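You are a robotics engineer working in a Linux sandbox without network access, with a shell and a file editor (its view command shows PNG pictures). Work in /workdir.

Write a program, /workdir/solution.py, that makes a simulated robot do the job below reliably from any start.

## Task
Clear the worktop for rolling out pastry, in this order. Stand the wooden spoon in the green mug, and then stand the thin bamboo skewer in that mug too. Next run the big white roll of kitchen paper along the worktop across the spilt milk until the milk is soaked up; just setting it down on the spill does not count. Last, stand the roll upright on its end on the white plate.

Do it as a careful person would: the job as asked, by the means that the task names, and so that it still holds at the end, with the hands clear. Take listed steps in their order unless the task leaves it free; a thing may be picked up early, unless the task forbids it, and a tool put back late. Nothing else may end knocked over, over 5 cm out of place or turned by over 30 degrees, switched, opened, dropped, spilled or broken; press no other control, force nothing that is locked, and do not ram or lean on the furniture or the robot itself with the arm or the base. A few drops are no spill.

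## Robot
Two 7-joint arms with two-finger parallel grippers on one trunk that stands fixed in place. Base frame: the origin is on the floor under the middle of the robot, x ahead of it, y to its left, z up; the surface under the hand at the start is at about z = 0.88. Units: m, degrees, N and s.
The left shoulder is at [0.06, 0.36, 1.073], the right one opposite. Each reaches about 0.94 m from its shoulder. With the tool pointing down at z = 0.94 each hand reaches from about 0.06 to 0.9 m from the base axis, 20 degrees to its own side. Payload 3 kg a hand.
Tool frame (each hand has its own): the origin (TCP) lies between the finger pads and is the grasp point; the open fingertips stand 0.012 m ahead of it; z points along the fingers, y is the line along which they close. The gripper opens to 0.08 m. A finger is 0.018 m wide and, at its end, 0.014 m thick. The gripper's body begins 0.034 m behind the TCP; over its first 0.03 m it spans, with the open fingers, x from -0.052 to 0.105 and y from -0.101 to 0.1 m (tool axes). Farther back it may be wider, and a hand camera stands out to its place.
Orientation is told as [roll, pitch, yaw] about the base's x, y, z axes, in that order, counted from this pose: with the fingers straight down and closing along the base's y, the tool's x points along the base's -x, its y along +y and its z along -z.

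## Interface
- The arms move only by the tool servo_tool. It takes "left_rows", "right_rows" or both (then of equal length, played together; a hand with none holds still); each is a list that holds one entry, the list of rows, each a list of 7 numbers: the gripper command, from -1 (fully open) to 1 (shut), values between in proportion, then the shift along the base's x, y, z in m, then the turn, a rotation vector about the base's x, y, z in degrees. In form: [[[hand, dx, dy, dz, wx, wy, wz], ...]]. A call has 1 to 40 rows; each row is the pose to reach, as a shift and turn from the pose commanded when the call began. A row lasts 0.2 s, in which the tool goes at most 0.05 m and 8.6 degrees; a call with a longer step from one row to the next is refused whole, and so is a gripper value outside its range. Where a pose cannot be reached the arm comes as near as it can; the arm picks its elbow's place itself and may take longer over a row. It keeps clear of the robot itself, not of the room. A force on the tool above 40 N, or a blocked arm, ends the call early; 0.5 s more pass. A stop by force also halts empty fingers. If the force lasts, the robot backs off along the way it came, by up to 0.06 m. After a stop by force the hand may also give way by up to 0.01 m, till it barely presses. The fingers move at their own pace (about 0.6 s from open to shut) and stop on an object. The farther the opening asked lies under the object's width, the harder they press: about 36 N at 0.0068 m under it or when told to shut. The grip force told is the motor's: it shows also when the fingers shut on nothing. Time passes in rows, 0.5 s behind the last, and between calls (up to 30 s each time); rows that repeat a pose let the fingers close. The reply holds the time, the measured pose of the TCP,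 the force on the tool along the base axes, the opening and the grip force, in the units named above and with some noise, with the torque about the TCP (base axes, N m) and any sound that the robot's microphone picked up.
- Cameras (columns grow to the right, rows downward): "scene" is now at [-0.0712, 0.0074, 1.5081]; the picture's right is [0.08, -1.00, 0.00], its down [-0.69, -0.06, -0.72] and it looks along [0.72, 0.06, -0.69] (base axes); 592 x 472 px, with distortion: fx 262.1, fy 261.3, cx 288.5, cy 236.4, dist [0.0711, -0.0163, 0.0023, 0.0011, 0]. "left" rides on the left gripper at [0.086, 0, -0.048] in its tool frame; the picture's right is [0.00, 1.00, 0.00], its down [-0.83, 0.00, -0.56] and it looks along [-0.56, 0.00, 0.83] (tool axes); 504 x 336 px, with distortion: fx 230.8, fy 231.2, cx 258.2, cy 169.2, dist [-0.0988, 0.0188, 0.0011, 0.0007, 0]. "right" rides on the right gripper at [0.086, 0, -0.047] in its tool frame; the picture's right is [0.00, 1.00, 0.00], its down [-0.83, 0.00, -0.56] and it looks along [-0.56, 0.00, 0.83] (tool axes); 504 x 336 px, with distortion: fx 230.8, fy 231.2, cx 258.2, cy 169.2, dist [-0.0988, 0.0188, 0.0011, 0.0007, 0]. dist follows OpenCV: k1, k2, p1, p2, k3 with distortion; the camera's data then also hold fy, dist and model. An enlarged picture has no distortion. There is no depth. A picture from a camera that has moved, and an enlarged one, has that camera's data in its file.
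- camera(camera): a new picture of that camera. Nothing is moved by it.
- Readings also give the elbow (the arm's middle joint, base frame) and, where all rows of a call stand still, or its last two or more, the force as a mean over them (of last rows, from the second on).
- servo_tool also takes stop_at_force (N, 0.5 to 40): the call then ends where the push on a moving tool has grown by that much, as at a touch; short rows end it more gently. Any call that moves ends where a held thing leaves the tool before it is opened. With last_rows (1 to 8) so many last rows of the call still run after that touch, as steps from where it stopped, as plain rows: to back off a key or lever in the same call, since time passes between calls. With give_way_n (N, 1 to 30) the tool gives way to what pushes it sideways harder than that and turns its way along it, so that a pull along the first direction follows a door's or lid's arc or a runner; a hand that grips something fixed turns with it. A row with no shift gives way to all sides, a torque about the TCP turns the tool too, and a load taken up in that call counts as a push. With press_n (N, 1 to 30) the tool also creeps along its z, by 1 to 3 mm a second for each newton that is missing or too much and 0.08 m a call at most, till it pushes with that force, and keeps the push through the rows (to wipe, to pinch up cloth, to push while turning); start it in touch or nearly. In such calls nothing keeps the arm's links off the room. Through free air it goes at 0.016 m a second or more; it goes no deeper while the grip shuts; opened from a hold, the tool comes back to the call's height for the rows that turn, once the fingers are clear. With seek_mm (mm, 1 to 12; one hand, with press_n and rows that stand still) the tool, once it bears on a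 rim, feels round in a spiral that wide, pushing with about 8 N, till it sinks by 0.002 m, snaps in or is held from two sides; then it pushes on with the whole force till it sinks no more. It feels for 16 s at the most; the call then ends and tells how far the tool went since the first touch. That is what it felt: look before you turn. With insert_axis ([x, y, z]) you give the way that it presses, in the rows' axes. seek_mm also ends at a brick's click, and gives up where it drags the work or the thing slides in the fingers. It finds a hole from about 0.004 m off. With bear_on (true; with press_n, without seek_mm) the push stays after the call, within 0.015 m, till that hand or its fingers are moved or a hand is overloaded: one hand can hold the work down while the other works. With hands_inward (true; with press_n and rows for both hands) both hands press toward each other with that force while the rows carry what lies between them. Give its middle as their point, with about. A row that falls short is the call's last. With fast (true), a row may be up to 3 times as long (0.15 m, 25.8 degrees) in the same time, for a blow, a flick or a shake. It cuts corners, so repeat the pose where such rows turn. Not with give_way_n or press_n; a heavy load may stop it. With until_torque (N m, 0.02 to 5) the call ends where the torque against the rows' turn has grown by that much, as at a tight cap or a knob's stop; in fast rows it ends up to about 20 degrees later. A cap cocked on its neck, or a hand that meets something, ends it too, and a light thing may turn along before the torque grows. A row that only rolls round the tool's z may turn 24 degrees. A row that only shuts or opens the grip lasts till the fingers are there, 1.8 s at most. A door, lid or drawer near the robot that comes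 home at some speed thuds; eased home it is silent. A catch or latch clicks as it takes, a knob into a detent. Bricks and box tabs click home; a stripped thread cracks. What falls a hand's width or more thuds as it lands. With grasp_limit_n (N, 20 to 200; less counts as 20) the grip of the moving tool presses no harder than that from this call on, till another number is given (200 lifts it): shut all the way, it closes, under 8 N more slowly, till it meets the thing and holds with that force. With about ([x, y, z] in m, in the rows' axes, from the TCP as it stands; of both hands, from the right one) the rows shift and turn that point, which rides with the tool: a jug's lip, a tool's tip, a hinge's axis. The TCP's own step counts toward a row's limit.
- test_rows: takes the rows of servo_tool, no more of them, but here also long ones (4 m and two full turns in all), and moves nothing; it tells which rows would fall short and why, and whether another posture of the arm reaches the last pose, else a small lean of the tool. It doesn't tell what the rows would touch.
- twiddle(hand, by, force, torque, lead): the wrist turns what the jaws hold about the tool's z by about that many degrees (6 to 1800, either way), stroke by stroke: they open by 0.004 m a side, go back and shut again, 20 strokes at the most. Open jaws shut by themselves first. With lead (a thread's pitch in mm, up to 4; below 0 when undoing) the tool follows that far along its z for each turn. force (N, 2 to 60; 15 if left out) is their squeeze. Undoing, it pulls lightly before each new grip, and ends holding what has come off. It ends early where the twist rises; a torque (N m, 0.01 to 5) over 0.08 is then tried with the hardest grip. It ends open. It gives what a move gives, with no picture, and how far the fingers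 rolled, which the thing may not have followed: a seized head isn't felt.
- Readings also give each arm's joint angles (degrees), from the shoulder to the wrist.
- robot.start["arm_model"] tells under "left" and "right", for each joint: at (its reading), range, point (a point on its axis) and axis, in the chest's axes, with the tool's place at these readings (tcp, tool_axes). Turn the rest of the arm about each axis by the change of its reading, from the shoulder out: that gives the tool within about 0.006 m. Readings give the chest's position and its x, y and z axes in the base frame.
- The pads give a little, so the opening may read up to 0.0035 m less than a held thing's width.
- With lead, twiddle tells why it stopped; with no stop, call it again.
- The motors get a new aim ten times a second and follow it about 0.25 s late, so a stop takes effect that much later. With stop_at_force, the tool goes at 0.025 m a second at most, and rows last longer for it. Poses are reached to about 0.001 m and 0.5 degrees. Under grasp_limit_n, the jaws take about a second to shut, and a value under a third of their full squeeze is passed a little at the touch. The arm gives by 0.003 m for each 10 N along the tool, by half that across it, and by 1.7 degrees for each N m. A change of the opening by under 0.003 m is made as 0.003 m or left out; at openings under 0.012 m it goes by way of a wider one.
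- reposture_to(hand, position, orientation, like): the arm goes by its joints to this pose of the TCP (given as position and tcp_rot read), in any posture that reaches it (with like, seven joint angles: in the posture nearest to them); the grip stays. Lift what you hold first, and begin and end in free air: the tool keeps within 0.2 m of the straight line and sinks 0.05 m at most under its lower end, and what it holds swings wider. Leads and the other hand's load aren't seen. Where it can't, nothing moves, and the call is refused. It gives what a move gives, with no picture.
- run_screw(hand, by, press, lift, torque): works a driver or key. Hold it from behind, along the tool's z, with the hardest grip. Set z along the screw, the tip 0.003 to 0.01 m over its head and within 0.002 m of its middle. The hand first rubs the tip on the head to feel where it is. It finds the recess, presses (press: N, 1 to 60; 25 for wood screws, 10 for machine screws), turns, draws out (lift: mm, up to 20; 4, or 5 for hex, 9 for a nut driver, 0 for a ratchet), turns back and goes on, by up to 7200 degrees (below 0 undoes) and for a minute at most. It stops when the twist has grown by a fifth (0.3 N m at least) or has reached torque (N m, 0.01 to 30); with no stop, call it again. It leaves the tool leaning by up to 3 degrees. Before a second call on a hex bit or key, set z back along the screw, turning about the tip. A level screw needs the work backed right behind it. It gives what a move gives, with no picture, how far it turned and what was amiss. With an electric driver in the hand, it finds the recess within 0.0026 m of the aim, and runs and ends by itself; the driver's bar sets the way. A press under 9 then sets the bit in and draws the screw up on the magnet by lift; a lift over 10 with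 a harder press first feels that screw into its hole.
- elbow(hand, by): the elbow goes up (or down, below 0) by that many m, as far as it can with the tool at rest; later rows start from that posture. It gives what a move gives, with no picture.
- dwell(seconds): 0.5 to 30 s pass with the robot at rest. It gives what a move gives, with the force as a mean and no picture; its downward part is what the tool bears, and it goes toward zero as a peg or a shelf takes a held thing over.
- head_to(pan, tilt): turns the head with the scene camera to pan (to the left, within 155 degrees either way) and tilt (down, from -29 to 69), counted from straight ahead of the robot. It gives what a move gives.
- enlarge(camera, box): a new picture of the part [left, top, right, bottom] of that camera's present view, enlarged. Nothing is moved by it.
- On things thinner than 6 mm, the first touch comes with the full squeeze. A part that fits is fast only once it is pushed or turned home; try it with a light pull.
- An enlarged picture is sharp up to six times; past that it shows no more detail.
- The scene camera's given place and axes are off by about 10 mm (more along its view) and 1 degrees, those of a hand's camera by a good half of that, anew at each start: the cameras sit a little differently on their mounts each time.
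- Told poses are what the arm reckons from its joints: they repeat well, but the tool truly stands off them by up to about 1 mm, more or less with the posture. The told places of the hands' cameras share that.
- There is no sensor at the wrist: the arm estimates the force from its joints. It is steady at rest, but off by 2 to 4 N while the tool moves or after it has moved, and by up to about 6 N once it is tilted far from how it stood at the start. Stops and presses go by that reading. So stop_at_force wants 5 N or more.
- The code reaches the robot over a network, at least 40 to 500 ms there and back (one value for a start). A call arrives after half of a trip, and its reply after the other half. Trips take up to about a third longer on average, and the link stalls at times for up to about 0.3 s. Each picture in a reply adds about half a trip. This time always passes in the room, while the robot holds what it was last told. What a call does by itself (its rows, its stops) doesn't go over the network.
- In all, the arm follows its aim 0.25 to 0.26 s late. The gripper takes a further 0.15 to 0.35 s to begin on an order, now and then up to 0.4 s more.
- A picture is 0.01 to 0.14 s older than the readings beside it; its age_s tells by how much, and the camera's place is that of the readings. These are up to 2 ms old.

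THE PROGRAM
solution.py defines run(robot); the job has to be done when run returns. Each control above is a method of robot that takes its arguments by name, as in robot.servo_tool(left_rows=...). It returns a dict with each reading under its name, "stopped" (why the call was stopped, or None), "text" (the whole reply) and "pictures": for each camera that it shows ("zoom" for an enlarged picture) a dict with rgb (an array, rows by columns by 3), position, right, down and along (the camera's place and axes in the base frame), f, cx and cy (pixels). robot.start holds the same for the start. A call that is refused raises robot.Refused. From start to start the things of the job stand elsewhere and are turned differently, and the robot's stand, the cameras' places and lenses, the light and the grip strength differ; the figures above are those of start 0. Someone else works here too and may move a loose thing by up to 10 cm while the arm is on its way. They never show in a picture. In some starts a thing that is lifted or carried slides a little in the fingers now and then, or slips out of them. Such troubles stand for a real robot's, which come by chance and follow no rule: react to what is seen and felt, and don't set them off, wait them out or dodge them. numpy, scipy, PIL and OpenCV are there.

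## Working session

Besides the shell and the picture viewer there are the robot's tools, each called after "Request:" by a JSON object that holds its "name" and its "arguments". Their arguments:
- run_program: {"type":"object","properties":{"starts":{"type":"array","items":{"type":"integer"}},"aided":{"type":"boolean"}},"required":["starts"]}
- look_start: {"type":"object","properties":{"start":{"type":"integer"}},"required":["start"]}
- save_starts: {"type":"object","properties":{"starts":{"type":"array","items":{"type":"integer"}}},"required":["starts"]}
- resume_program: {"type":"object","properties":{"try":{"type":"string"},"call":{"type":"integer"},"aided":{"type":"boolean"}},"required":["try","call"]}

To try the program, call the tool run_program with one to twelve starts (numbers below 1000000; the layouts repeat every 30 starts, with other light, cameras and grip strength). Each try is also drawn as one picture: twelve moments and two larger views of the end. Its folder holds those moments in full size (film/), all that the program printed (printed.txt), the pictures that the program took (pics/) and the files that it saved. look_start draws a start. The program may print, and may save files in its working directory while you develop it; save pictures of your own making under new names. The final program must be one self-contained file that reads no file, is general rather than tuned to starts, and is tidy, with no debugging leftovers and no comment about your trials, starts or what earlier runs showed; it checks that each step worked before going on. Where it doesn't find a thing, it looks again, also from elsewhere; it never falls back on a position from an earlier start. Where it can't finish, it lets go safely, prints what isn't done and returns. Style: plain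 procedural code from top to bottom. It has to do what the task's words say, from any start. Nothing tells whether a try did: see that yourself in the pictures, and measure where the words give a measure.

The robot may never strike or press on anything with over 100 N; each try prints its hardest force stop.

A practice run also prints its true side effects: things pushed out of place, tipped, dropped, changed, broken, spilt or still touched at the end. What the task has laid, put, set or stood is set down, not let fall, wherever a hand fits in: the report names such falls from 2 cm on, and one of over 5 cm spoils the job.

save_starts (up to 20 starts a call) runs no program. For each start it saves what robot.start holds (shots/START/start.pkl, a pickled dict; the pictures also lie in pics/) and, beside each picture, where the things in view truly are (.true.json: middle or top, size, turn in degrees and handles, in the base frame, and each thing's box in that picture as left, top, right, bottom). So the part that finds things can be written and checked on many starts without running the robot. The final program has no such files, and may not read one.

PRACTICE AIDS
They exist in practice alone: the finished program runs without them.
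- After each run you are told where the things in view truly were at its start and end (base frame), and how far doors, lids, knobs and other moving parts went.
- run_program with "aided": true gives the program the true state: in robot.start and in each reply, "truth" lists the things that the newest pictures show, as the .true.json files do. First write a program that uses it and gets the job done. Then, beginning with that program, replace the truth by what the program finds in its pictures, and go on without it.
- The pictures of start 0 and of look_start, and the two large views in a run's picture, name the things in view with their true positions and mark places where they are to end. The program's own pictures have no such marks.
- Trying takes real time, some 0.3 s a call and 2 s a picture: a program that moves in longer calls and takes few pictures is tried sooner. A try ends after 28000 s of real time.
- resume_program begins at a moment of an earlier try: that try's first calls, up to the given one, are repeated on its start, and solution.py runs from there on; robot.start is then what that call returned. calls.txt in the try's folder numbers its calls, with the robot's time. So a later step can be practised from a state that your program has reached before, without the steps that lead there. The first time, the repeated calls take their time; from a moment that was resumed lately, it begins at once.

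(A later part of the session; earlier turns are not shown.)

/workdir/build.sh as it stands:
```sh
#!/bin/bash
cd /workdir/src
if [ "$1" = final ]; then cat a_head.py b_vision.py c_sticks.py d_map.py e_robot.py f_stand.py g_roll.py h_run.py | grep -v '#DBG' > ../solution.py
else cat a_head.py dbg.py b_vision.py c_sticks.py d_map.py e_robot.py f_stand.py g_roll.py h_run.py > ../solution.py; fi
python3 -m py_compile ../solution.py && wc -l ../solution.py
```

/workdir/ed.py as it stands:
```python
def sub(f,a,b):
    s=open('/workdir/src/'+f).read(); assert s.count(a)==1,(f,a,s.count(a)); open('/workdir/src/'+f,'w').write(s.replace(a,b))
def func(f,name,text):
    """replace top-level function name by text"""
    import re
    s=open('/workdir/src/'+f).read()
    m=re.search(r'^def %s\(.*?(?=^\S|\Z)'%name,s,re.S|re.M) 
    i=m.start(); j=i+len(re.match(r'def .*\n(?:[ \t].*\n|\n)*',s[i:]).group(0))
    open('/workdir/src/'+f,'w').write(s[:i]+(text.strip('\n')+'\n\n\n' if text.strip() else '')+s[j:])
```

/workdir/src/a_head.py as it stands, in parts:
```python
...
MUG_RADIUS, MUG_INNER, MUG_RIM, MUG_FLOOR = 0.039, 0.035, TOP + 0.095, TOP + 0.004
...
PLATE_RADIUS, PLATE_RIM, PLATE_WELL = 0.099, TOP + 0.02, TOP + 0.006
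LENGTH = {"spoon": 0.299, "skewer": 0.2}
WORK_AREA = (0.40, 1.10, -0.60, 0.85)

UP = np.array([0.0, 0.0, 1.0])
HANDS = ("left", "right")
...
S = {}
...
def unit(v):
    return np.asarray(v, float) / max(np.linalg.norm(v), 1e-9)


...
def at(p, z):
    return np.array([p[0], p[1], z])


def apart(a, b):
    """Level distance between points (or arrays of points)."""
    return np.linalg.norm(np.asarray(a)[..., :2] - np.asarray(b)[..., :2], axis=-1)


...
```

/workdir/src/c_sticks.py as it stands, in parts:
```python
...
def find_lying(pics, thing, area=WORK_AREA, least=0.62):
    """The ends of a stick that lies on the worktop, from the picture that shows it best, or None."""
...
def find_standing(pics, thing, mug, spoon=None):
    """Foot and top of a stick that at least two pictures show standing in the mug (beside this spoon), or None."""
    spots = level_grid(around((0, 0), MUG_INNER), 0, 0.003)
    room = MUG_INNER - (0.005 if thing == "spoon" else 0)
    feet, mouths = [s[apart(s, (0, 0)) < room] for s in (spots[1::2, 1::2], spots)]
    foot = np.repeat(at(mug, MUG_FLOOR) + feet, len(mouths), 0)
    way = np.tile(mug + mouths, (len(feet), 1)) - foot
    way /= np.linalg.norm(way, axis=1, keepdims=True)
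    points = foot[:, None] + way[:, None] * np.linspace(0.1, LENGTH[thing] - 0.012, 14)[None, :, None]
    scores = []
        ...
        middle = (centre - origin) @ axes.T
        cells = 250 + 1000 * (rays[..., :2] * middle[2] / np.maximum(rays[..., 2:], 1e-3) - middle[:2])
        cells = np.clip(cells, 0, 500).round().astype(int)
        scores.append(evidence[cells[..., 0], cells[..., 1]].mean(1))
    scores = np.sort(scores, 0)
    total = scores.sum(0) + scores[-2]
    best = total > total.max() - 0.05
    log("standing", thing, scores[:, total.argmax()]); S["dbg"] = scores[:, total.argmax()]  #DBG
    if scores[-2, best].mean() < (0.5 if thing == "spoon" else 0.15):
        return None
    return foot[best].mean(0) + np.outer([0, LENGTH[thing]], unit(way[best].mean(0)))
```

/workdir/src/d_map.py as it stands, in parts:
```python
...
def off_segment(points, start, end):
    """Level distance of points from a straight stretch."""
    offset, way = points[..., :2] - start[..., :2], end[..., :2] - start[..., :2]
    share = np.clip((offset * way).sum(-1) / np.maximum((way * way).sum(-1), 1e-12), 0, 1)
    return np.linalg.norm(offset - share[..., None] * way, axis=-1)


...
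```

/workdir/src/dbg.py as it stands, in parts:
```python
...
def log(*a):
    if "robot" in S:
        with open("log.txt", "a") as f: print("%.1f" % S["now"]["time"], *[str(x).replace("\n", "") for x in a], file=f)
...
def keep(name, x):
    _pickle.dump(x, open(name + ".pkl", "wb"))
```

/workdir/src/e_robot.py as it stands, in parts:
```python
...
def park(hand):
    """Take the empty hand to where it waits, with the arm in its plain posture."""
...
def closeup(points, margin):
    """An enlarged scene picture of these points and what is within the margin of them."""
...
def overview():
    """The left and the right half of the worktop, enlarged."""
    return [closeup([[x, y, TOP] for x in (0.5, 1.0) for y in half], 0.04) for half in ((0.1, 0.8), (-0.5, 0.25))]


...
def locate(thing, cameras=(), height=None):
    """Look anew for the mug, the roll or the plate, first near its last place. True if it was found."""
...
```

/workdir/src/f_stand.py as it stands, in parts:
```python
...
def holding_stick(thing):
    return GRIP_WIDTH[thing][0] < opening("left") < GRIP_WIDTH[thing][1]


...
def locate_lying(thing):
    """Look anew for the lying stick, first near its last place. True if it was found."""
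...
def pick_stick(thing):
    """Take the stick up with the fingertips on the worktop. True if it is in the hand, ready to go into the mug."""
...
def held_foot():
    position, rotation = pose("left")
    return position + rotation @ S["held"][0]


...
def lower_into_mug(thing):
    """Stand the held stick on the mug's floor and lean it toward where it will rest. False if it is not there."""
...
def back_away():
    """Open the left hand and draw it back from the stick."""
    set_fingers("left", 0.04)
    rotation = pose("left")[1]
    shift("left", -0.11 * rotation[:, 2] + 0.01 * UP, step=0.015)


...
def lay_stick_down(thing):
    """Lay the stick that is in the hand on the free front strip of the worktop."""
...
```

```bash
cd /workdir && cat src/f_stand.py
```

```text
# ---------------------------------------------------------------- standing the spoon and the skewer in the mug

GRIP_AT = {"spoon": 0.224, "skewer": 0.165}                  # from the foot
GRIP_WIDTH = {"spoon": (0.006, 0.018), "skewer": (0.0012, 0.006)}
GRIP_FORCE = {"spoon": 200, "skewer": 20}
SAG = {"spoon": 28, "skewer": 5}                             # degrees by which it may droop in the fingers
LEAN = {"spoon": 24, "skewer": 8}                            # degrees at which it is let go in the mug
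FOOT_CLEAR = 0.025                                           # an upright stick is carried with its foot so low
GRIPPER = level_grid((-0.06, 0.115, -0.11, 0.11), 0, 0.006)  # outline of the gripper's body, in tool axes


def holding_stick(thing):
    return GRIP_WIDTH[thing][0] < opening("left") < GRIP_WIDTH[thing][1]


def tall_things(points):
    """How far the points are, seen from above, from the roll, the mug and a spoon standing in it."""
    room = np.minimum(apart(points, S["roll"]) - ROLL_RADIUS, apart(points, S["mug"]) - MUG_RADIUS)
    if "spoon" in S["standing"]:
        room = np.minimum(room, off_segment(points, *(at(S["mug"], 0) + S["standing"]["spoon"])))
    return room


def hovering(point, facing):
    position, rotation = pose("left")
    return apart(position, point) < 0.03 and rotation[:, 0] @ facing[:, 0] > 0.95 and position[2] < TOP + 0.15


def plan_grasp(thing):
    """Grasp point, tool axes, length that sticks out on the side away from the camera, and whether that is a spoon's handle."""
    options = []
    for backward, (top, foot) in enumerate((S[thing], S[thing][::-1])):
        yaw, backward = azimuth(foot - top), backward and thing == "spoon"
        for length in np.arange(GRIP_AT[thing] - 0.024 * backward, 0.08, -0.01):
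            point = at(foot - length * heading(yaw), TOP)
            turned = twist("left", point, yaw)
            askew = np.clip(turned, -190, 112) - turned
            facing = wrist(yaw + askew)
            body = point + GRIPPER @ facing.T
            crowded = on_map(S["clutter"], body).mean()
            if thing == "spoon" and crowded > 0.005:        # leaning back lifts the gripper over the utensils there
                facing = turn(np.cross(point - SHOULDER["left"], UP), 6) @ facing
            blocked = (2 * (tall_things(body) < 0.01).mean() ** 0.25 + (spare_reach("left", point, facing) < 0) + (askew / 15) ** 2
                       + on_map(S["clutter"], body[apart(body, point) < 0.03]).mean()
                       + 0.5 * sum(apart(point, missed) < 0.02 for missed in S["missed"]))
            awkward = (2 * crowded + 0.8 * (point[0] < S["edge"] + 0.012) + 0.2 * on_map(S["spill"], point)
                       + abs(turned - 90) / 900 - 0.15 * hovering(point, facing))
            detour = 5 * (GRIP_AT[thing] - length) if ready_grip(thing, length, backward) else 1.2 + abs(length - LENGTH[thing] / 2)
            options.append((5 * blocked + awkward + detour, point, facing, length, backward))
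    return min(options, key=lambda option: option[0])[1:]


def ready_grip(thing, length, backward):
    """Whether the stick can go into the mug with this grip; with any other it is first laid out at the front."""
    return length > GRIP_AT[thing] - 0.025 and not backward


def locate_lying(thing):
    """Look anew for the lying stick, first near its last place. True if it was found."""
    middle = S[thing].mean(0)
    found = find_lying([snap("left"), closeup(middle, 0.22)], thing, around(middle, 0.28))
    if found is None:
        found = search(lambda pics: find_lying(pics, thing))
    log("lying", thing, found)  #DBG
    if found is not None:
        S[thing] = found
    return found is not None


def reach_for_stick(thing):
    """Bring the open left hand down over the lying stick, looking again from above it and from close by."""
    set_fingers("left", 0.036)
    for _ in range(7):
        point, facing, length, _ = plan = plan_grasp(thing)
        if not hovering(point, facing):
            travel("left", point + 0.12 * UP, facing)
        else:
            if move("left", (point + 0.08 * UP, facing), (point + 0.035 * UP, facing), step=0.012):
                ends = find_lying([snap("left")], thing, around(point, 0.26), 0.35)
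                log("low look", ends, plan[2:])  #DBG
                foot = point - length * facing[:, 0]
                if ends is not None and off_segment(point, *ends) < 0.008 and apart(ends, foot).min() < 0.03:
                    return plan
            move("left", (point + 0.12 * UP, facing), step=0.015)
        if not locate_lying(thing):
            break
    S["missed"].append(point)
    return None


def pick_stick(thing):
    """Take the stick up with the fingertips on the worktop. True if it is in the hand, ready to go into the mug."""
    plan = reach_for_stick(thing)
    if plan is None:
        return False
    point, facing, length, backward = plan
    if move("left", (point + 0.02 * UP, facing), step=0.004, stop_at_force=8):
        move("left", (point + (0.005 if point[0] > S["edge"] + 0.012 else 0.0125) * UP, facing), step=0.002, stop_at_force=5)
        set_fingers("left", 0, GRIP_FORCE[thing])
    if not holding_stick(thing):
        S["missed"].append(point)
        return False
    S["held"] = np.array([-length, 0, 0.01]), np.array([1.0, 0, 0])
    return bring_to_front(thing, -90 if backward else 90) and ready_grip(thing, length, backward)


def front_pose(thing, yaw, height):
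    """The tool pose that holds the level stick with its middle over the free front strip of the worktop."""
    middle = np.array([S["edge"] + 0.115, 0.44, height])
    return middle + (S["held"][0][0] + 0.45 * LENGTH[thing]) * heading(yaw), wrist(yaw)


def bring_to_front(thing, yaw):
    """Lift the level stick, carry it to the front strip and turn it there about its middle to this yaw."""
    position, rotation = pose("left")
    first, low = azimuth(rotation[:, 1]) - 90, TOP + 0.06 + 0.8 * GRIP_AT[thing] * np.sin(np.radians(SAG[thing]))
    there = front_pose(thing, first, low)[0]
    swing = twist("left", there, yaw) - twist("left", position, first)
    outline = np.vstack([GRIPPER[::4, ::4].reshape(-1, 3), np.linspace(S["held"][0], 0, 12)])
    swept = np.linspace(position, there, 12)[:, None] + outline @ rotation.T
    height = CRUISE if tall_things(swept).min() < 0 or position[0] > S["edge"] + 0.27 else low
    turning = [front_pose(thing, angle, low) for angle in first + np.linspace(0, swing, int(abs(swing) / 20) + 2)]
    return (move("left", (position + 0.02 * UP, rotation), step=0.007)
            and move("left", (drawn_in("left", at(position, height), rotation), rotation), (at(there, height), wrist(first)), *turning)
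            and holding_stick(thing))


def approach_yaw(thing):
    """The yaw in which the level hand comes to the mug: from the front left, clear of the roll and of the spoon."""
    spot, options = S["mug"] + entry_spot(thing), []
    for aside in range(15, 80, 5):
        yaw = azimuth(S["mug"] - SHOULDER["left"]) - aside + 180
        body = S["mug"] + level_grid((0.06, 0.3, -0.11, 0.11), 0, 0.01) @ turn(UP, yaw).T
        tight = max(0, 0.04 - tall_things(body[apart(body, S["mug"]) > 0.09]).min())
        effort = strain("left", *stick_pose(spot + 0.035 * UP, yaw)) + strain("left", *rest_pose(thing, yaw, LEAN[thing] / 3))
        options.append((abs(aside - 42) / 1000 + 3 * tight + 5 * effort, yaw))
    return min(options)[1]


def measure_held(thing):
    """Look at the stick in the left hand and note how it sits in the fingers."""
    position, rotation = pose("left")
    pics = [closeup([position, position - LENGTH[thing] * rotation[:, 0]], 0.07)]
    held = find_held(pics, thing, position, rotation)
    if held is None:
        held = find_held([snap("right")], thing, position, rotation)
    log("held", thing, held)  #DBG
    if held is not None:
        S["held"] = held
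    return held is not None


def stick_pose(foot, yaw, lean=0):
    """The tool pose that puts the held stick's foot there, with the stick upright or leaning away from the hand."""
    offset, way = S["held"]
    facing = wrist(yaw, 90 - lean + np.degrees(np.arctan2(way[2], way[0])))
    return foot - facing @ offset, facing


def rest_pose(thing, yaw, lean, above=0):
    """The tool pose with the stick's foot on the mug's floor; the spoon's foot goes to the near side as it leans."""
    foot = at(S["mug"] + entry_spot(thing), MUG_FLOOR + above)
    return stick_pose(foot + (thing == "spoon") * 0.02 * lean / LEAN[thing] * heading(yaw), yaw, lean)


def raise_stick(thing):
    """Swing the stick upright over the front strip, with its foot close over the worktop."""
    raise_elbow("left")
    place, yaw, length = pose("left")[0], approach_yaw(thing), -S["held"][0][0]
    rising = [(at(place, max(place[2], TOP + FOOT_CLEAR + length * np.sin(np.radians(min(90, pitch + SAG[thing]))))),
               wrist(90 + wrap(yaw - 90) * pitch / 90, pitch)) for pitch in (15, 30, 45, 60, 75, 90)]
    return move("left", *rising) and holding_stick(thing)


def entry_spot(thing):
    """Where the foot goes down into the mug, from the mug's axis: the skewer takes the widest gap beside the spoon."""
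    if thing == "spoon":
        return np.zeros(3)
    spots = level_grid(around((0, 0), MUG_INNER), 0, 0.001).reshape(-1, 3)
    foot, top = S["standing"]["spoon"]
    room = MUG_INNER - apart(spots, (0, 0))
    for along in np.arange(0, 0.2, 0.005):
        width = max(0.007, 0.023 * np.sqrt(max(0, 1 - ((along - 0.038) / 0.038) ** 2)))
        room = np.minimum(room, apart(spots, foot + along * unit(top - foot)) - width)
    return spots[(room - 0.03 * spots[:, 0]).argmax()]


def held_foot():
    position, rotation = pose("left")
    return position + rotation @ S["held"][0]


def bring_over_mug(thing):
    """Carry the upright stick low to the mug, hold its foot just over the mouth, and see that it is there."""
    for _ in range(5):
        foot, goal, yaw = held_foot(), S["mug"] + entry_spot(thing) + 0.035 * UP, approach_yaw(thing)
        beside = foot + max(0, apart(foot, S["mug"]) - 0.115) * unit(at(S["mug"] - foot, 0))
        if on_map(grow(S["clutter"], 8), np.linspace(foot, beside, 30)).any():
            beside = foot
        if not move("left", *(stick_pose(point, yaw) for point in (beside, at(beside, goal[2]), goal))):
            return False
        if not (holding_stick(thing) and locate("mug", ["right"]) and measure_held(thing)):
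            return False
        if np.linalg.norm(held_foot() - (S["mug"] + entry_spot(thing) + 0.035 * UP)) < 0.012:
            return True
    return False


def lower_into_mug(thing):
    """Stand the held stick on the mug's floor and lean it toward where it will rest. False if it is not there."""
    if not (raise_stick(thing) and locate("mug", ["right"])):
        return False
    measure_held(thing)
    for _ in range(3):
        if not bring_over_mug(thing):
            return False
        mug, spot, yaw = S["mug"], S["mug"] + entry_spot(thing), approach_yaw(thing)
        move("left", stick_pose(spot + 0.02 * UP, yaw), step=0.008)
        entered = move("left", stick_pose(spot - 0.03 * UP, yaw), step=0.005, stop_at_force=7)
        if entered and locate("mug", ["right"]) and apart(S["mug"], mug) < 0.008:
            lean = min(range(LEAN[thing], -1, -4), key=lambda angle: strain("left", *rest_pose(thing, yaw, angle)))
            if thing == "skewer":
                move("left", rest_pose(thing, yaw, 0, 0.003), rest_pose(thing, yaw, lean, 0.003), step=0.005, stop_at_force=9)
            elif move("left", stick_pose(spot - 0.06 * UP, yaw), rest_pose(thing, yaw, lean, 0.008), step=0.005, stop_at_force=9):
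                move("left", rest_pose(thing, yaw, lean, -0.006), step=0.002, stop_at_force=5)
            log("foot", held_foot() - at(S["mug"], MUG_FLOOR), "lean", lean, "yaw", yaw)  #DBG
            if holding_stick(thing) and held_foot()[2] < MUG_FLOOR + 0.018:
                return True
        if not holding_stick(thing):
            return False
        move("left", stick_pose(spot - 0.05 * UP, yaw), stick_pose(spot + 0.04 * UP, yaw), step=0.008)
        measure_held(thing)
    return False


def back_away():
    """Open the left hand and draw it back from the stick."""
    set_fingers("left", 0.04)
    rotation = pose("left")[1]
    shift("left", -0.11 * rotation[:, 2] + 0.01 * UP, step=0.015)


def stands_in_mug(thing, placed):
    """Look whether the stick stands in the mug, and note how. Less has to show of a skewer that was let go in there."""
    pics = [closeup(S["mug"] + 0.05 * UP, 0.19), snap("left"), snap("right")]
    keep("stand_%s_%d" % (thing, S["now"]["time"]), (pics, S["mug"], S["mount"], S["tint"]))  #DBG
    ends = find_standing(pics, thing, S["mug"], 0.5 if thing == "spoon" else 0.05 if placed else 0.2)
    log("stands", thing, None if ends is None else ends - at(S["mug"], 0))  #DBG
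    if ends is not None:
        S["standing"][thing] = ends - at(S["mug"], 0)
    return ends is not None


def lay_stick_down(thing):
    """Lay the stick that is in the hand on the free front strip of the worktop."""
    position, rotation = pose("left")
    if rotation[2, 2] > -0.9:
        place, height = front_pose(thing, 90, TOP + 0.15), max(position[2], MUG_RIM + 0.03 - S["held"][0][0])
        move("left", (at(position, height), rotation), (at(place[0], height), rotation), (at(place[0], height), place[1]), place)
    position, rotation = pose("left")
    move("left", (at(position, TOP + 0.06), rotation), step=0.012)
    move("left", (at(position, TOP + 0.016), rotation), step=0.004, stop_at_force=6)


def stand_in_mug(thing):
    """Stand the spoon or the skewer in the mug; if it gets away, find it and take it up again."""
    S["missed"] = []
    for _ in range(12):
        picked = pick_stick(thing)
        placed = picked and lower_into_mug(thing)
        log("attempt", thing, picked, placed)  #DBG
        if holding_stick(thing) and not placed:
            lay_stick_down(thing)
        back_away()
        standing = picked and locate("mug", HANDS) and stands_in_mug(thing, placed)
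        park("left")
        if standing or picked and locate("mug", HANDS) and stands_in_mug(thing, placed):
            return True
        if not locate_lying(thing):
            return placed and thing == "skewer"     # let go on the mug's floor and lying nowhere: the spoon hides it
    return False
```

```bash
cd /workdir && cat src/g_roll.py src/h_run.py; cat lg sm ed.py
```

```text
# ---------------------------------------------------------------- the roll

WALL = 0.0375               # from the roll's axis to the middle of its wall, where the fingers take it
GRIP_DEPTH = 0.026          # of the tool's origin under the roll's top
SOAKS = 0.05                # radius within which the roll's end surely takes up milk
DROPS = 2e-4                # so much milk (m^2) counts as a few drops


def holding_roll(hand):
    return S["grip"][hand] == 1 and 0.02 < opening(hand) < 0.042


def roll_reach(hand, centres, side=None):
    """Spare reach of a hand that holds the roll standing at these places, on the given side or on its own."""
    toward = (SHOULDER[hand] - centres) * [1, 1, 0]
    side = toward / np.linalg.norm(toward, axis=-1, keepdims=True) if side is None else side
    return spare_reach(hand, (centres + WALL * side) * [1, 1, 0] + (TOP + ROLL_HEIGHT - GRIP_DEPTH) * UP, FINGERS_DOWN)


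def take_roll(hand):
    """Grip the roll's wall from above, one finger in its core. Gives the direction from its axis to the hand, or None."""
    for _ in range(5):
        set_fingers(hand, 0.052)
        side = unit(at(SHOULDER[hand] - S["roll"], 0))
        facing = wrist(wrap(2 * azimuth(side) + 180) / 2)
        above = S["roll"] + WALL * side + 0.05 * UP
        if apart(pose(hand)[0], above) > 0.015:
            travel(hand, above, facing)
        before = S["roll"]
        if not locate("roll", [hand], before[2]):
            return None
        if apart(S["roll"], before) > 0.015:
            continue
        grip = S["roll"] + WALL * side
        move(hand, (grip + 0.02 * UP, facing), step=0.01)
        if move(hand, (grip - GRIP_DEPTH * UP, facing), step=0.004, stop_at_force=8):
            set_fingers(hand, 0)
            if holding_roll(hand):
                return side
        release_roll(hand)
    return None


def release_roll(hand):
    set_fingers(hand, 0.052)
    position, rotation = pose(hand)
    clear = position - (GRIP_DEPTH + 0.02) * rotation[:, 2]
    move(hand, (clear, rotation), step=0.008)
    move(hand, (drawn_in(hand, clear + 0.03 * UP, rotation), rotation), step=0.015)


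def roll_room():
    """For each cell of the map, by how much the roll standing there would stay clear of everything."""
    room = cv2.distanceTransform((~S["clutter"]).astype(np.uint8), cv2.DIST_L2, 5) * MAP_STEP
    room = np.minimum(room, apart(MAP, S["mug"]) - MUG_RADIUS)
    room = np.minimum(room, off_segment(MAP, S["mug"], S["mug"] + 0.07 * S["handle"]) - 0.009)
    room = np.minimum(room, apart(MAP, S["plate"]) - PLATE_RADIUS)
    for thing, ends in S["standing"].items():
        room = np.minimum(room, off_segment(MAP, *(at(S["mug"], 0) + ends)) - (0.01 if thing == "spoon" else -0.01))
    return np.minimum(room - ROLL_RADIUS - 0.007, MAP[..., 0] - S["edge"] - 0.05)


def straight_runs(room, start):
    """The places to which the roll can slide in a straight line."""
    goals = MAP[::2, ::2][(room > 0)[::2, ::2] & (apart(MAP[::2, ::2], start) < 0.4)]
    between = start + (goals - start)[:, None] * np.linspace(0, 1, 40)[None, :, None]
    return goals[on_map(room, between).min(1) > min(0, on_map(room, start)) - 0.002]


def plan_strokes(hand, side):
    """Corners of a path over all the milk that this hand can get at, ending where both hands reach the roll."""
    room = np.minimum(roll_room(), roll_reach(hand, MAP, side))
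    path, milk = [at(S["roll"], TOP)], MAP[S["milk"]]
    for _ in range(14):
        goals = straight_runs(room, path[-1])
        if len(milk) == 0 or len(goals) == 0:
            break
        goals = goals[apart(goals, milk.mean(0)) < apart(milk, milk.mean(0)).max() + SOAKS]
        covered = np.array([off_segment(milk, path[-1], goal) < SOAKS for goal in goals]).reshape(len(goals), len(milk))
        if not covered.any():
            break
        best = (covered.sum(1) / (apart(goals, path[-1]) + 0.25)).argmax()
        path.append(goals[best])
        milk = milk[~covered[best]]
    rest = np.array([S["edge"] + 0.08, MAP[S["spill"]][:, 1].min() - 0.05, TOP])
    for _ in range(3):
        goals = straight_runs(room, path[-1])
        if len(goals):
            short = sum(np.maximum(0, 0.02 - roll_reach(either, goals)) for either in HANDS)
            goal = goals[(apart(goals, rest) + 10 * short + 3 * np.maximum(0, 0.02 - on_map(room, goals))).argmin()]
            if apart(goal, path[-1]) > 0.015:
                path.append(goal)
    return path[1:], len(MAP[S["milk"]]) - len(milk)


def wipe(hand):
    """Take the roll, run it along the worktop over the milk within this hand's reach and leave it standing."""
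    side = take_roll(hand)
    if side is None:
        return False
    locate("mug", [other for other in HANDS if other != hand])
    path = plan_strokes(hand, side)[0]
    log("path", hand, np.array(path)[:, :2].tolist() if path else None)  #DBG
    shift(hand, 0.003 * UP, step=0.002)
    shift(hand, -0.008 * UP, step=0.002, stop_at_force=5)
    for corner in path:
        position, rotation = pose(hand)
        if not (holding_roll(hand) and move(hand, (at(corner + WALL * side, position[2]), rotation), step=0.014, level=True)):
            break
    S["roll"] = at(pose(hand)[0] - WALL * side, S["roll"][2])
    release_roll(hand)
    park(hand)
    return locate("roll", HANDS)


def look_at_milk():
    """Note what is left of the milk; a cell that no picture shows stays as it was unless the roll stands on it."""
    spill = MAP[S["spill"]]
    milky, shown = milky_cells([closeup(spill[::20], 0.03), snap("left"), snap("right")])
    S["milk"] = S["spill"] & np.where(shown, milky, S["milk"] & (apart(MAP, S["roll"]) > SOAKS))
    log("milk left cm2", S["milk"].sum() * MAP_STEP ** 2 * 1e4, "unseen", (S["milk"] & ~shown).sum())  #DBG
    return S["milk"].sum() * MAP_STEP ** 2


def soak_up_milk():
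    """Wipe, with whichever hand gets at more of the milk, until no more than a few drops are left."""
    for _ in range(7):
        if not (locate("roll", HANDS) and locate("plate", ["right"])):
            return False
        merit = {}
        for hand in HANDS:
            if roll_reach(hand, S["roll"]) > 0.012:
                merit[hand] = plan_strokes(hand, unit(at(SHOULDER[hand] - S["roll"], 0)))[1]
        hand = max(merit, key=merit.get) if merit else max(HANDS, key=lambda either: roll_reach(either, S["roll"]))
        log("merit", merit)  #DBG
        if len(merit) == 2 and merit[hand] == 0:
            break
        if not wipe(hand):
            return False
        if look_at_milk() < DROPS:
            return True
    return look_at_milk() < 3 * DROPS


def roll_on_plate():
    top = PLATE_WELL + ROLL_HEIGHT
    return locate("plate", ["right"]) and locate("roll", HANDS, top) and apart(S["roll"], S["plate"]) < 0.025


def roll_pose(foot, side, upright, lean):
    """The tool pose that holds the roll with the middle of its lower end there, its top leaning toward the hand."""
    tilt = turn(np.cross(UP, side), lean)
    lift = ROLL_RADIUS * np.sin(np.radians(lean))
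    return foot + lift * UP + tilt @ (WALL * side + (ROLL_HEIGHT - GRIP_DEPTH) * UP), tilt @ upright


def stand_roll_on_plate():
    """Carry the roll to the plate and set it down in the middle."""
    for _ in range(4):
        hand = max(HANDS, key=lambda either: roll_reach(either, S["plate"]))
        if roll_reach(hand, S["roll"]) < -0.005 and not wipe(max(HANDS, key=lambda either: roll_reach(either, S["roll"]))):
            return False
        side = take_roll(hand)
        if side is None:
            return False
        upright, height = pose(hand)[1], PLATE_RIM + 0.018
        lean = 0
        while lean < 12 and spare_reach(hand, *roll_pose(at(S["plate"], height), side, upright, lean)) < 0:
            lean += 1
        carried = move(hand, roll_pose(at(S["roll"], height), side, upright, 0), step=0.01)
        for _ in range(3):
            target = S["plate"]
            carried = carried and move(hand, roll_pose(at(target, height), side, upright, lean), step=0.015)
            if not (carried and holding_roll(hand) and locate("plate")) or apart(S["plate"], target) < 0.008:
                break
        if holding_roll(hand):
            shift(hand, -0.05 * UP, step=0.003, stop_at_force=5)
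        S["roll"] = at(pose(hand)[0] - WALL * side, PLATE_WELL + ROLL_HEIGHT)
        release_roll(hand)
        park(hand)
        if roll_on_plate():
            return True
        if apart(S["roll"], S["plate"]) > PLATE_RADIUS + 0.04 and not locate("roll", HANDS, TOP + ROLL_HEIGHT):
            return False
    return False


# ---------------------------------------------------------------- the job

def run(robot):
    S.clear()
    S.update(robot=robot, now=robot.start, standing={}, grip={hand: -1.0 for hand in HANDS},
             mount={camera: np.zeros(6) for camera in CAMERAS},
             tint={camera: np.ones(3, np.float32) for camera in CAMERAS},
             picture={camera: dict(robot.start["pictures"][camera], camera=camera) for camera in CAMERAS})
    steps = [("find the things on the worktop", lambda: survey() or survey()),
             ("stand the spoon in the mug", lambda: stand_in_mug("spoon")),
             ("stand the skewer in the mug", lambda: stand_in_mug("skewer")),
             ("soak up the milk", soak_up_milk),
             ("stand the roll on the plate", stand_roll_on_plate)]
    while steps and steps[0][1]():
        log("DONE", steps[0][0])  #DBG
        steps.pop(0)
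    undone = [name for name, _ in steps]
    if not undone:
        locate("mug", HANDS)
        undone = [f"keep the {thing} standing in the mug" for thing in LENGTH if not stands_in_mug(thing, True)]
    print("Not done: " + "; ".join(undone) if undone else "The job is done.")
#!/bin/bash
# lg RUN START from to [all]
f=runs/$1_start$2/log.txt
awk -v a=${3:-0} -v b=${4:-9999} '$1>=a && $1<=b' $f | sed -e 's/; the commanded pose[^;]*\(heard\|$\)/ \1/' -e 's/the force on the tool changed by as much as was asked/FORCE/' -e 's/hand out of reach, approached as far as the arm can/OOR/' -e 's/, /,/g' -e 's/  */ /g' -e 's/array//g' | if [ -z "$5" ]; then grep -E -v '^[0-9.]+ [lr] \[.*\] ?$' ; else cat; fi | cut -c1-210
#!/bin/bash
# summary of events per start
for d in runs/$1_start*; do s=${d##*start}; echo "== $s: $(./lg $1 $s | grep -E 'left the|attempt.*False|OOR|REFUSED|passed its|None|standing skewer|milk left|locate.* [0-9]{2,}\.[0-9]$|blocked' | sed -E -e 's/ [lr] \[.*(held thing left the tool|OOR|passed its limit|blocked).*/ \1/' -e 's/standing skewer/sk/' -e 's/\[[^]]*\] ([0-9.]+)$/\1/' -e 's/milk left cm2 ([0-9]+)[.0-9]*/milk \1/' -e 's/held thing left the tool/DROP/' | cut -c1-60 | head -${2:-14} | tr '\n' '|')"; done
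def sub(f,a,b):
    s=open('/workdir/src/'+f).read(); assert s.count(a)==1,(f,a,s.count(a)); open('/workdir/src/'+f,'w').write(s.replace(a,b))
def func(f,name,text):
    """replace top-level function name by text"""
    import re
    s=open('/workdir/src/'+f).read()
    m=re.search(r'^def %s\(.*?(?=^\S|\Z)'%name,s,re.S|re.M) 
    i=m.start(); j=i+len(re.match(r'def .*\n(?:[ \t].*\n|\n)*',s[i:]).group(0))
    open('/workdir/src/'+f,'w').write(s[:i]+(text.strip('\n')+'\n\n\n' if text.strip() else '')+s[j:])
```

```bash
cd /workdir && cat dev/t11.py dev/vt.py && ls runs | tr '\n' ' ' && ls runs/014_start71 && ./lg 014 71 0 200 | head -40
```

```text
exec(open('/workdir/dev/vt.py').read())
import glob
np.set_printoptions(precision=2)
neg={'011_start37':(222,235),'012_start62':(179,194,232,243),'013_start37':(175,185),'013_start58':(143,152)}
fs=sorted(glob.glob('/workdir/runs/01[1-4]_start*/stand_skewer_*.pkl'))
fs=[f for f in fs if int(f.split('_')[-1][:-4]) in neg.get(f.split('/')[-2],()) or '014' in f or '013' in f]
fs+=sorted(glob.glob('/workdir/runs/014_start7*/stand_spoon_1*.pkl'))
for f in fs[int(sys.argv[1])::2]:
    pics,mug,S['mount'],S['tint']=pickle.load(open(f,'rb'))
    sp=find_standing(pics,'spoon',mug); t=int(f.split('_')[-1][:-4])
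    out=[]
    for SHAFT in (0.007,0.0085):
        find_standing(pics,'skewer',mug,sp); out.append(S['dbg'])
    print('NEG' if 'spoon_' in f or t in neg.get(f.split('/')[-2],()) else 'pos',f.split('/')[-2][-2:],t,sp is not None,*out)
import sys,time,pickle; sys.path.insert(0,'/workdir')
from lib import save,grid as mosaic,load,truth,loadpic
for f in ('a_head','dbg','b_vision','c_sticks','d_map','e_robot','f_stand','g_roll'):
    try: exec(open(f'/workdir/src/{f}.py').read())
    except FileNotFoundError: pass
np.set_printoptions(precision=1,suppress=True,linewidth=200)
STARTS=[31,34,37,38,41,46,48,50,52,53,58,59]
def reset():
    S['mount']={c:np.zeros(6) for c in CAMERAS}; S['tint']={c:np.ones(3,np.float32) for c in CAMERAS}
def views(s,cal=True):
    V=pickle.load(open(f'/workdir/runs/008_start{s}/views.pkl','rb'))
    for c,p,T in V: p['camera']=c
    reset(); P=[v[1] for v in V]
    if cal:
        S['mount']=pickle.load(open('/workdir/dev/cal.pkl','rb'))[s]; balance_white(P)
    return P,V[-1][2]
def tpos(T,k):
    if k=='mug': t=T['mug']; return at(np.array(t['centre'])-.0185*heading(t['yaw']),MUG_RIM)
    if k=='roll': return at(T['kitchen roll']['centre'],TOP+ROLL_HEIGHT)
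    if k=='plate': return at(T['side plate']['centre'],PLATE_RIM)
003_start0 004_start0 005_start0 006_start0 007_start0 008_start31 008_start34 008_start37 008_start38 008_start41 008_start46 008_start48 008_start50 008_start52 008_start53 008_start58 008_start59 009_start0 010_start0 010_start31 011_start0 011_start31 011_start37 011_start58 012_start37 012_start61 012_start62 012_start63 012_start64 012_start65 012_start66 012_start68 013_start37 013_start58 013_start61 013_start62 014_start67 014_start69 014_start70 014_start71 014_start72 014_start73 014_start74 014_start75 014_start76 014_start77 calls.txt
film
film.png
log.txt
pics
printed.txt
solution.py
survey.pkl
43.5 survey {'mug': ([0.7974,0.03 ,0.975 ]),'roll': ([ 0.6906,-0.1329, 1.11 ]),'plate': ([ 0.5939,-0.322 , 0.9 ]),'spoon': ([[0.6871,0.5168,0.887 ], [0.6343,0.2235,0.887 ]]),'skewer': ([[0.7589,0.1924,0.882 ], 
43.5 DONE find the things on the worktop
65.9 lying spoon [[0.6874 0.5148 0.887 ] [0.6346 0.2215 0.887 ]]
69.1 low look [[0.6456 0.2875 0.887 ] [0.7003 0.5804 0.887 ]] (np.float64(0.224),0)
71.5 lying spoon [[0.6874 0.5157 0.887 ] [0.6342 0.2225 0.887 ]]
74.7 low look [[0.6458 0.2884 0.887 ] [0.7006 0.5814 0.887 ]] (np.float64(0.224),0)
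77.1 lying spoon [[0.6873 0.5135 0.887 ] [0.6338 0.2204 0.887 ]]
80.3 low look [[0.6452 0.2854 0.887 ] [0.6998 0.5783 0.887 ]] (np.float64(0.224),0)
82.7 lying spoon [[0.6875 0.5154 0.887 ] [0.6341 0.2222 0.887 ]]
85.9 low look [[0.6457 0.287 0.887 ] [0.7003 0.5799 0.887 ]] (np.float64(0.224),0)
88.3 lying spoon [[0.6878 0.5155 0.887 ] [0.6341 0.2223 0.887 ]]
91.5 low look [[0.6457 0.2881 0.887 ] [0.7005 0.5811 0.887 ]] (np.float64(0.224),0)
94.0 lying spoon [[0.6877 0.5156 0.887 ] [0.6341 0.2225 0.887 ]]
97.2 low look [[0.6461 0.2884 0.887 ] [0.7008 0.5813 0.887 ]] (np.float64(0.224),0)
99.6 lying spoon [[0.6878 0.5147 0.887 ] [0.6341 0.2216 0.887 ]]
99.6 attempt spoon False False
108.0 lying spoon [[0.6879 0.5178 0.887 ] [0.6346 0.2246 0.887 ]]
117.2 lying spoon [[0.6858 0.518 0.887 ] [0.6371 0.224 0.887 ]]
120.4 low look [[0.6341 0.2308 0.887 ] [0.6887 0.5238 0.887 ]] (np.float64(0.14999999999999997),True)
124.7 l [0.6607,0.3698,0.8923] [0.0,0.1,80.8] F [-0.1,0.2,0.3] op 0.0356 0.0 q [-10,23,10,116,-6,41,84] stopped in row 7 (left hand): FORCE 
136.6 attempt spoon False False
150.4 lying spoon [[0.604 0.3048 0.887 ] [0.639 0.6007 0.887 ]]
160.2 lying spoon [[0.6068 0.3082 0.887 ] [0.635 0.6049 0.887 ]]
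163.4 low look [[0.5999 0.2412 0.887 ] [0.6288 0.5378 0.887 ]] (np.float64(0.224),0)
165.8 lying spoon [[0.6069 0.308 0.887 ] [0.6344 0.6047 0.887 ]]
169.0 low look [[0.5999 0.241 0.887 ] [0.6292 0.5376 0.887 ]] (np.float64(0.224),0)
171.4 lying spoon [[0.607 0.3067 0.887 ] [0.6346 0.6034 0.887 ]]
174.7 low look [[0.5995 0.2398 0.887 ] [0.6286 0.5364 0.887 ]] (np.float64(0.224),0)
177.1 lying spoon [[0.6067 0.3065 0.887 ] [0.6345 0.6032 0.887 ]]
180.3 low look [[0.5995 0.2399 0.887 ] [0.6284 0.5365 0.887 ]] (np.float64(0.224),0)
182.7 lying spoon [[0.6071 0.3092 0.887 ] [0.6351 0.6059 0.887 ]]
185.9 low look [[0.5998 0.244 0.887 ] [0.6288 0.5406 0.887 ]] (np.float64(0.224),0)
188.3 lying spoon [[0.607 0.308 0.887 ] [0.635 0.6047 0.887 ]]
191.5 low look [[0.5997 0.2404 0.887 ] [0.6288 0.537 0.887 ]] (np.float64(0.224),0)
193.9 lying spoon [[0.6067 0.3087 0.887 ] [0.6347 0.6054 0.887 ]]
193.9 attempt spoon False False
```

```bash
cd /workdir && cat > /tmp/e.py <<'EOF'
from ed import *
sub('a_head.py','LENGTH = {"spoon": 0.299, "skewer": 0.2}\n','LENGTH = {"spoon": 0.299, "skewer": 0.2}\nSHAFT = 0.0085              # half the width of the spoon\'s handle, with its blur in a picture\n')
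sub('c_sticks.py','"""Foot and top of a stick that at least two pictures show standing in the mug (beside this spoon), or None."""','"""Foot and top of a stick that the pictures show standing in the mug, or None. The spoon may hide the skewer in most."""')
sub('c_sticks.py','''    if scores[-2, best].mean() < (0.5 if thing == "spoon" else 0.15):
        return None
    return foot[best].mean(0) + np.outer([0, LENGTH[thing]], unit(way[best].mean(0)))
''','''    shown = scores[-2, best].mean() > 0.5 if thing == "spoon" else scores[-1, best].mean() > 0.1
    return foot[best].mean(0) + np.outer([0, LENGTH[thing]], unit(way[best].mean(0))) if shown else None
''')
sub('f_stand.py','''                foot = point - length * facing[:, 0]
                if ends is not None and off_segment(point, *ends) < 0.008 and apart(ends, foot).min() < 0.03:
''','''                farther = point + min(0.06, LENGTH[thing] - length - 0.015) * facing[:, 0]
                if ends is not None and off_segment(point, *ends) < 0.008 and off_segment(farther, *ends) < 0.015:
''')
func('f_stand.py','stands_in_mug','''
def stands_in_mug(thing, let_go_in_mug=False):
    """Look whether the stick stands in the mug, and note how."""
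    if not locate("mug", HANDS):
        return False
    pics = [closeup(S["mug"] + 0.05 * UP, 0.19), S["picture"]["left"], S["picture"]["right"]]
    keep("stand_%s_%d" % (thing, S["now"]["time"]), (pics, S["mug"], S["mount"], S["tint"]))  #DBG
    found = {"spoon": find_standing(pics, "spoon", S["mug"])}
    if thing == "skewer":
        found["skewer"] = find_standing(pics, "skewer", S["mug"], found["spoon"])
    S["standing"].update({stick: ends - at(S["mug"], 0) for stick, ends in found.items() if ends is not None})
    log("stands", thing, None if found[thing] is None else S["standing"][thing])  #DBG
    if found[thing] is None and thing == "skewer" and let_go_in_mug:
        return find_lying(overview() + pics[1:], thing) is None     # if it lies nowhere, the spoon hides it
    return found[thing] is not None
''')
func('f_stand.py','stand_in_mug','''
def stand_in_mug(thing):
    """Stand the spoon or the skewer in the mug; if it gets away, find it and take it up again."""
    S["missed"] = []
    for _ in range(12):
        picked = pick_stick(thing)
        placed = picked and lower_into_mug(thing)
        log("attempt", thing, picked, placed)  #DBG
        if holding_stick(thing) and not placed:
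            lay_stick_down(thing)
        over_mug = picked and apart(held_foot(), S["mug"]) < MUG_RADIUS
        back_away()
        standing = over_mug and stands_in_mug(thing)
        park("left")
        if standing or over_mug and stands_in_mug(thing, True):
            return True
        if not locate_lying(thing):
            return False
    return False
''')
sub('h_run.py','''        locate("mug", HANDS)
''','')
EOF
python3 /tmp/e.py && ./build.sh && cat src/h_run.py | tail -8
```

```text
1220 ../solution.py
             ("stand the roll on the plate", stand_roll_on_plate)]
    while steps and steps[0][1]():
        log("DONE", steps[0][0])  #DBG
        steps.pop(0)
    undone = [name for name, _ in steps]
    if not undone:
        undone = [f"keep the {thing} standing in the mug" for thing in LENGTH if not stands_in_mug(thing, True)]
    print("Not done: " + "; ".join(undone) if undone else "The job is done.")
```

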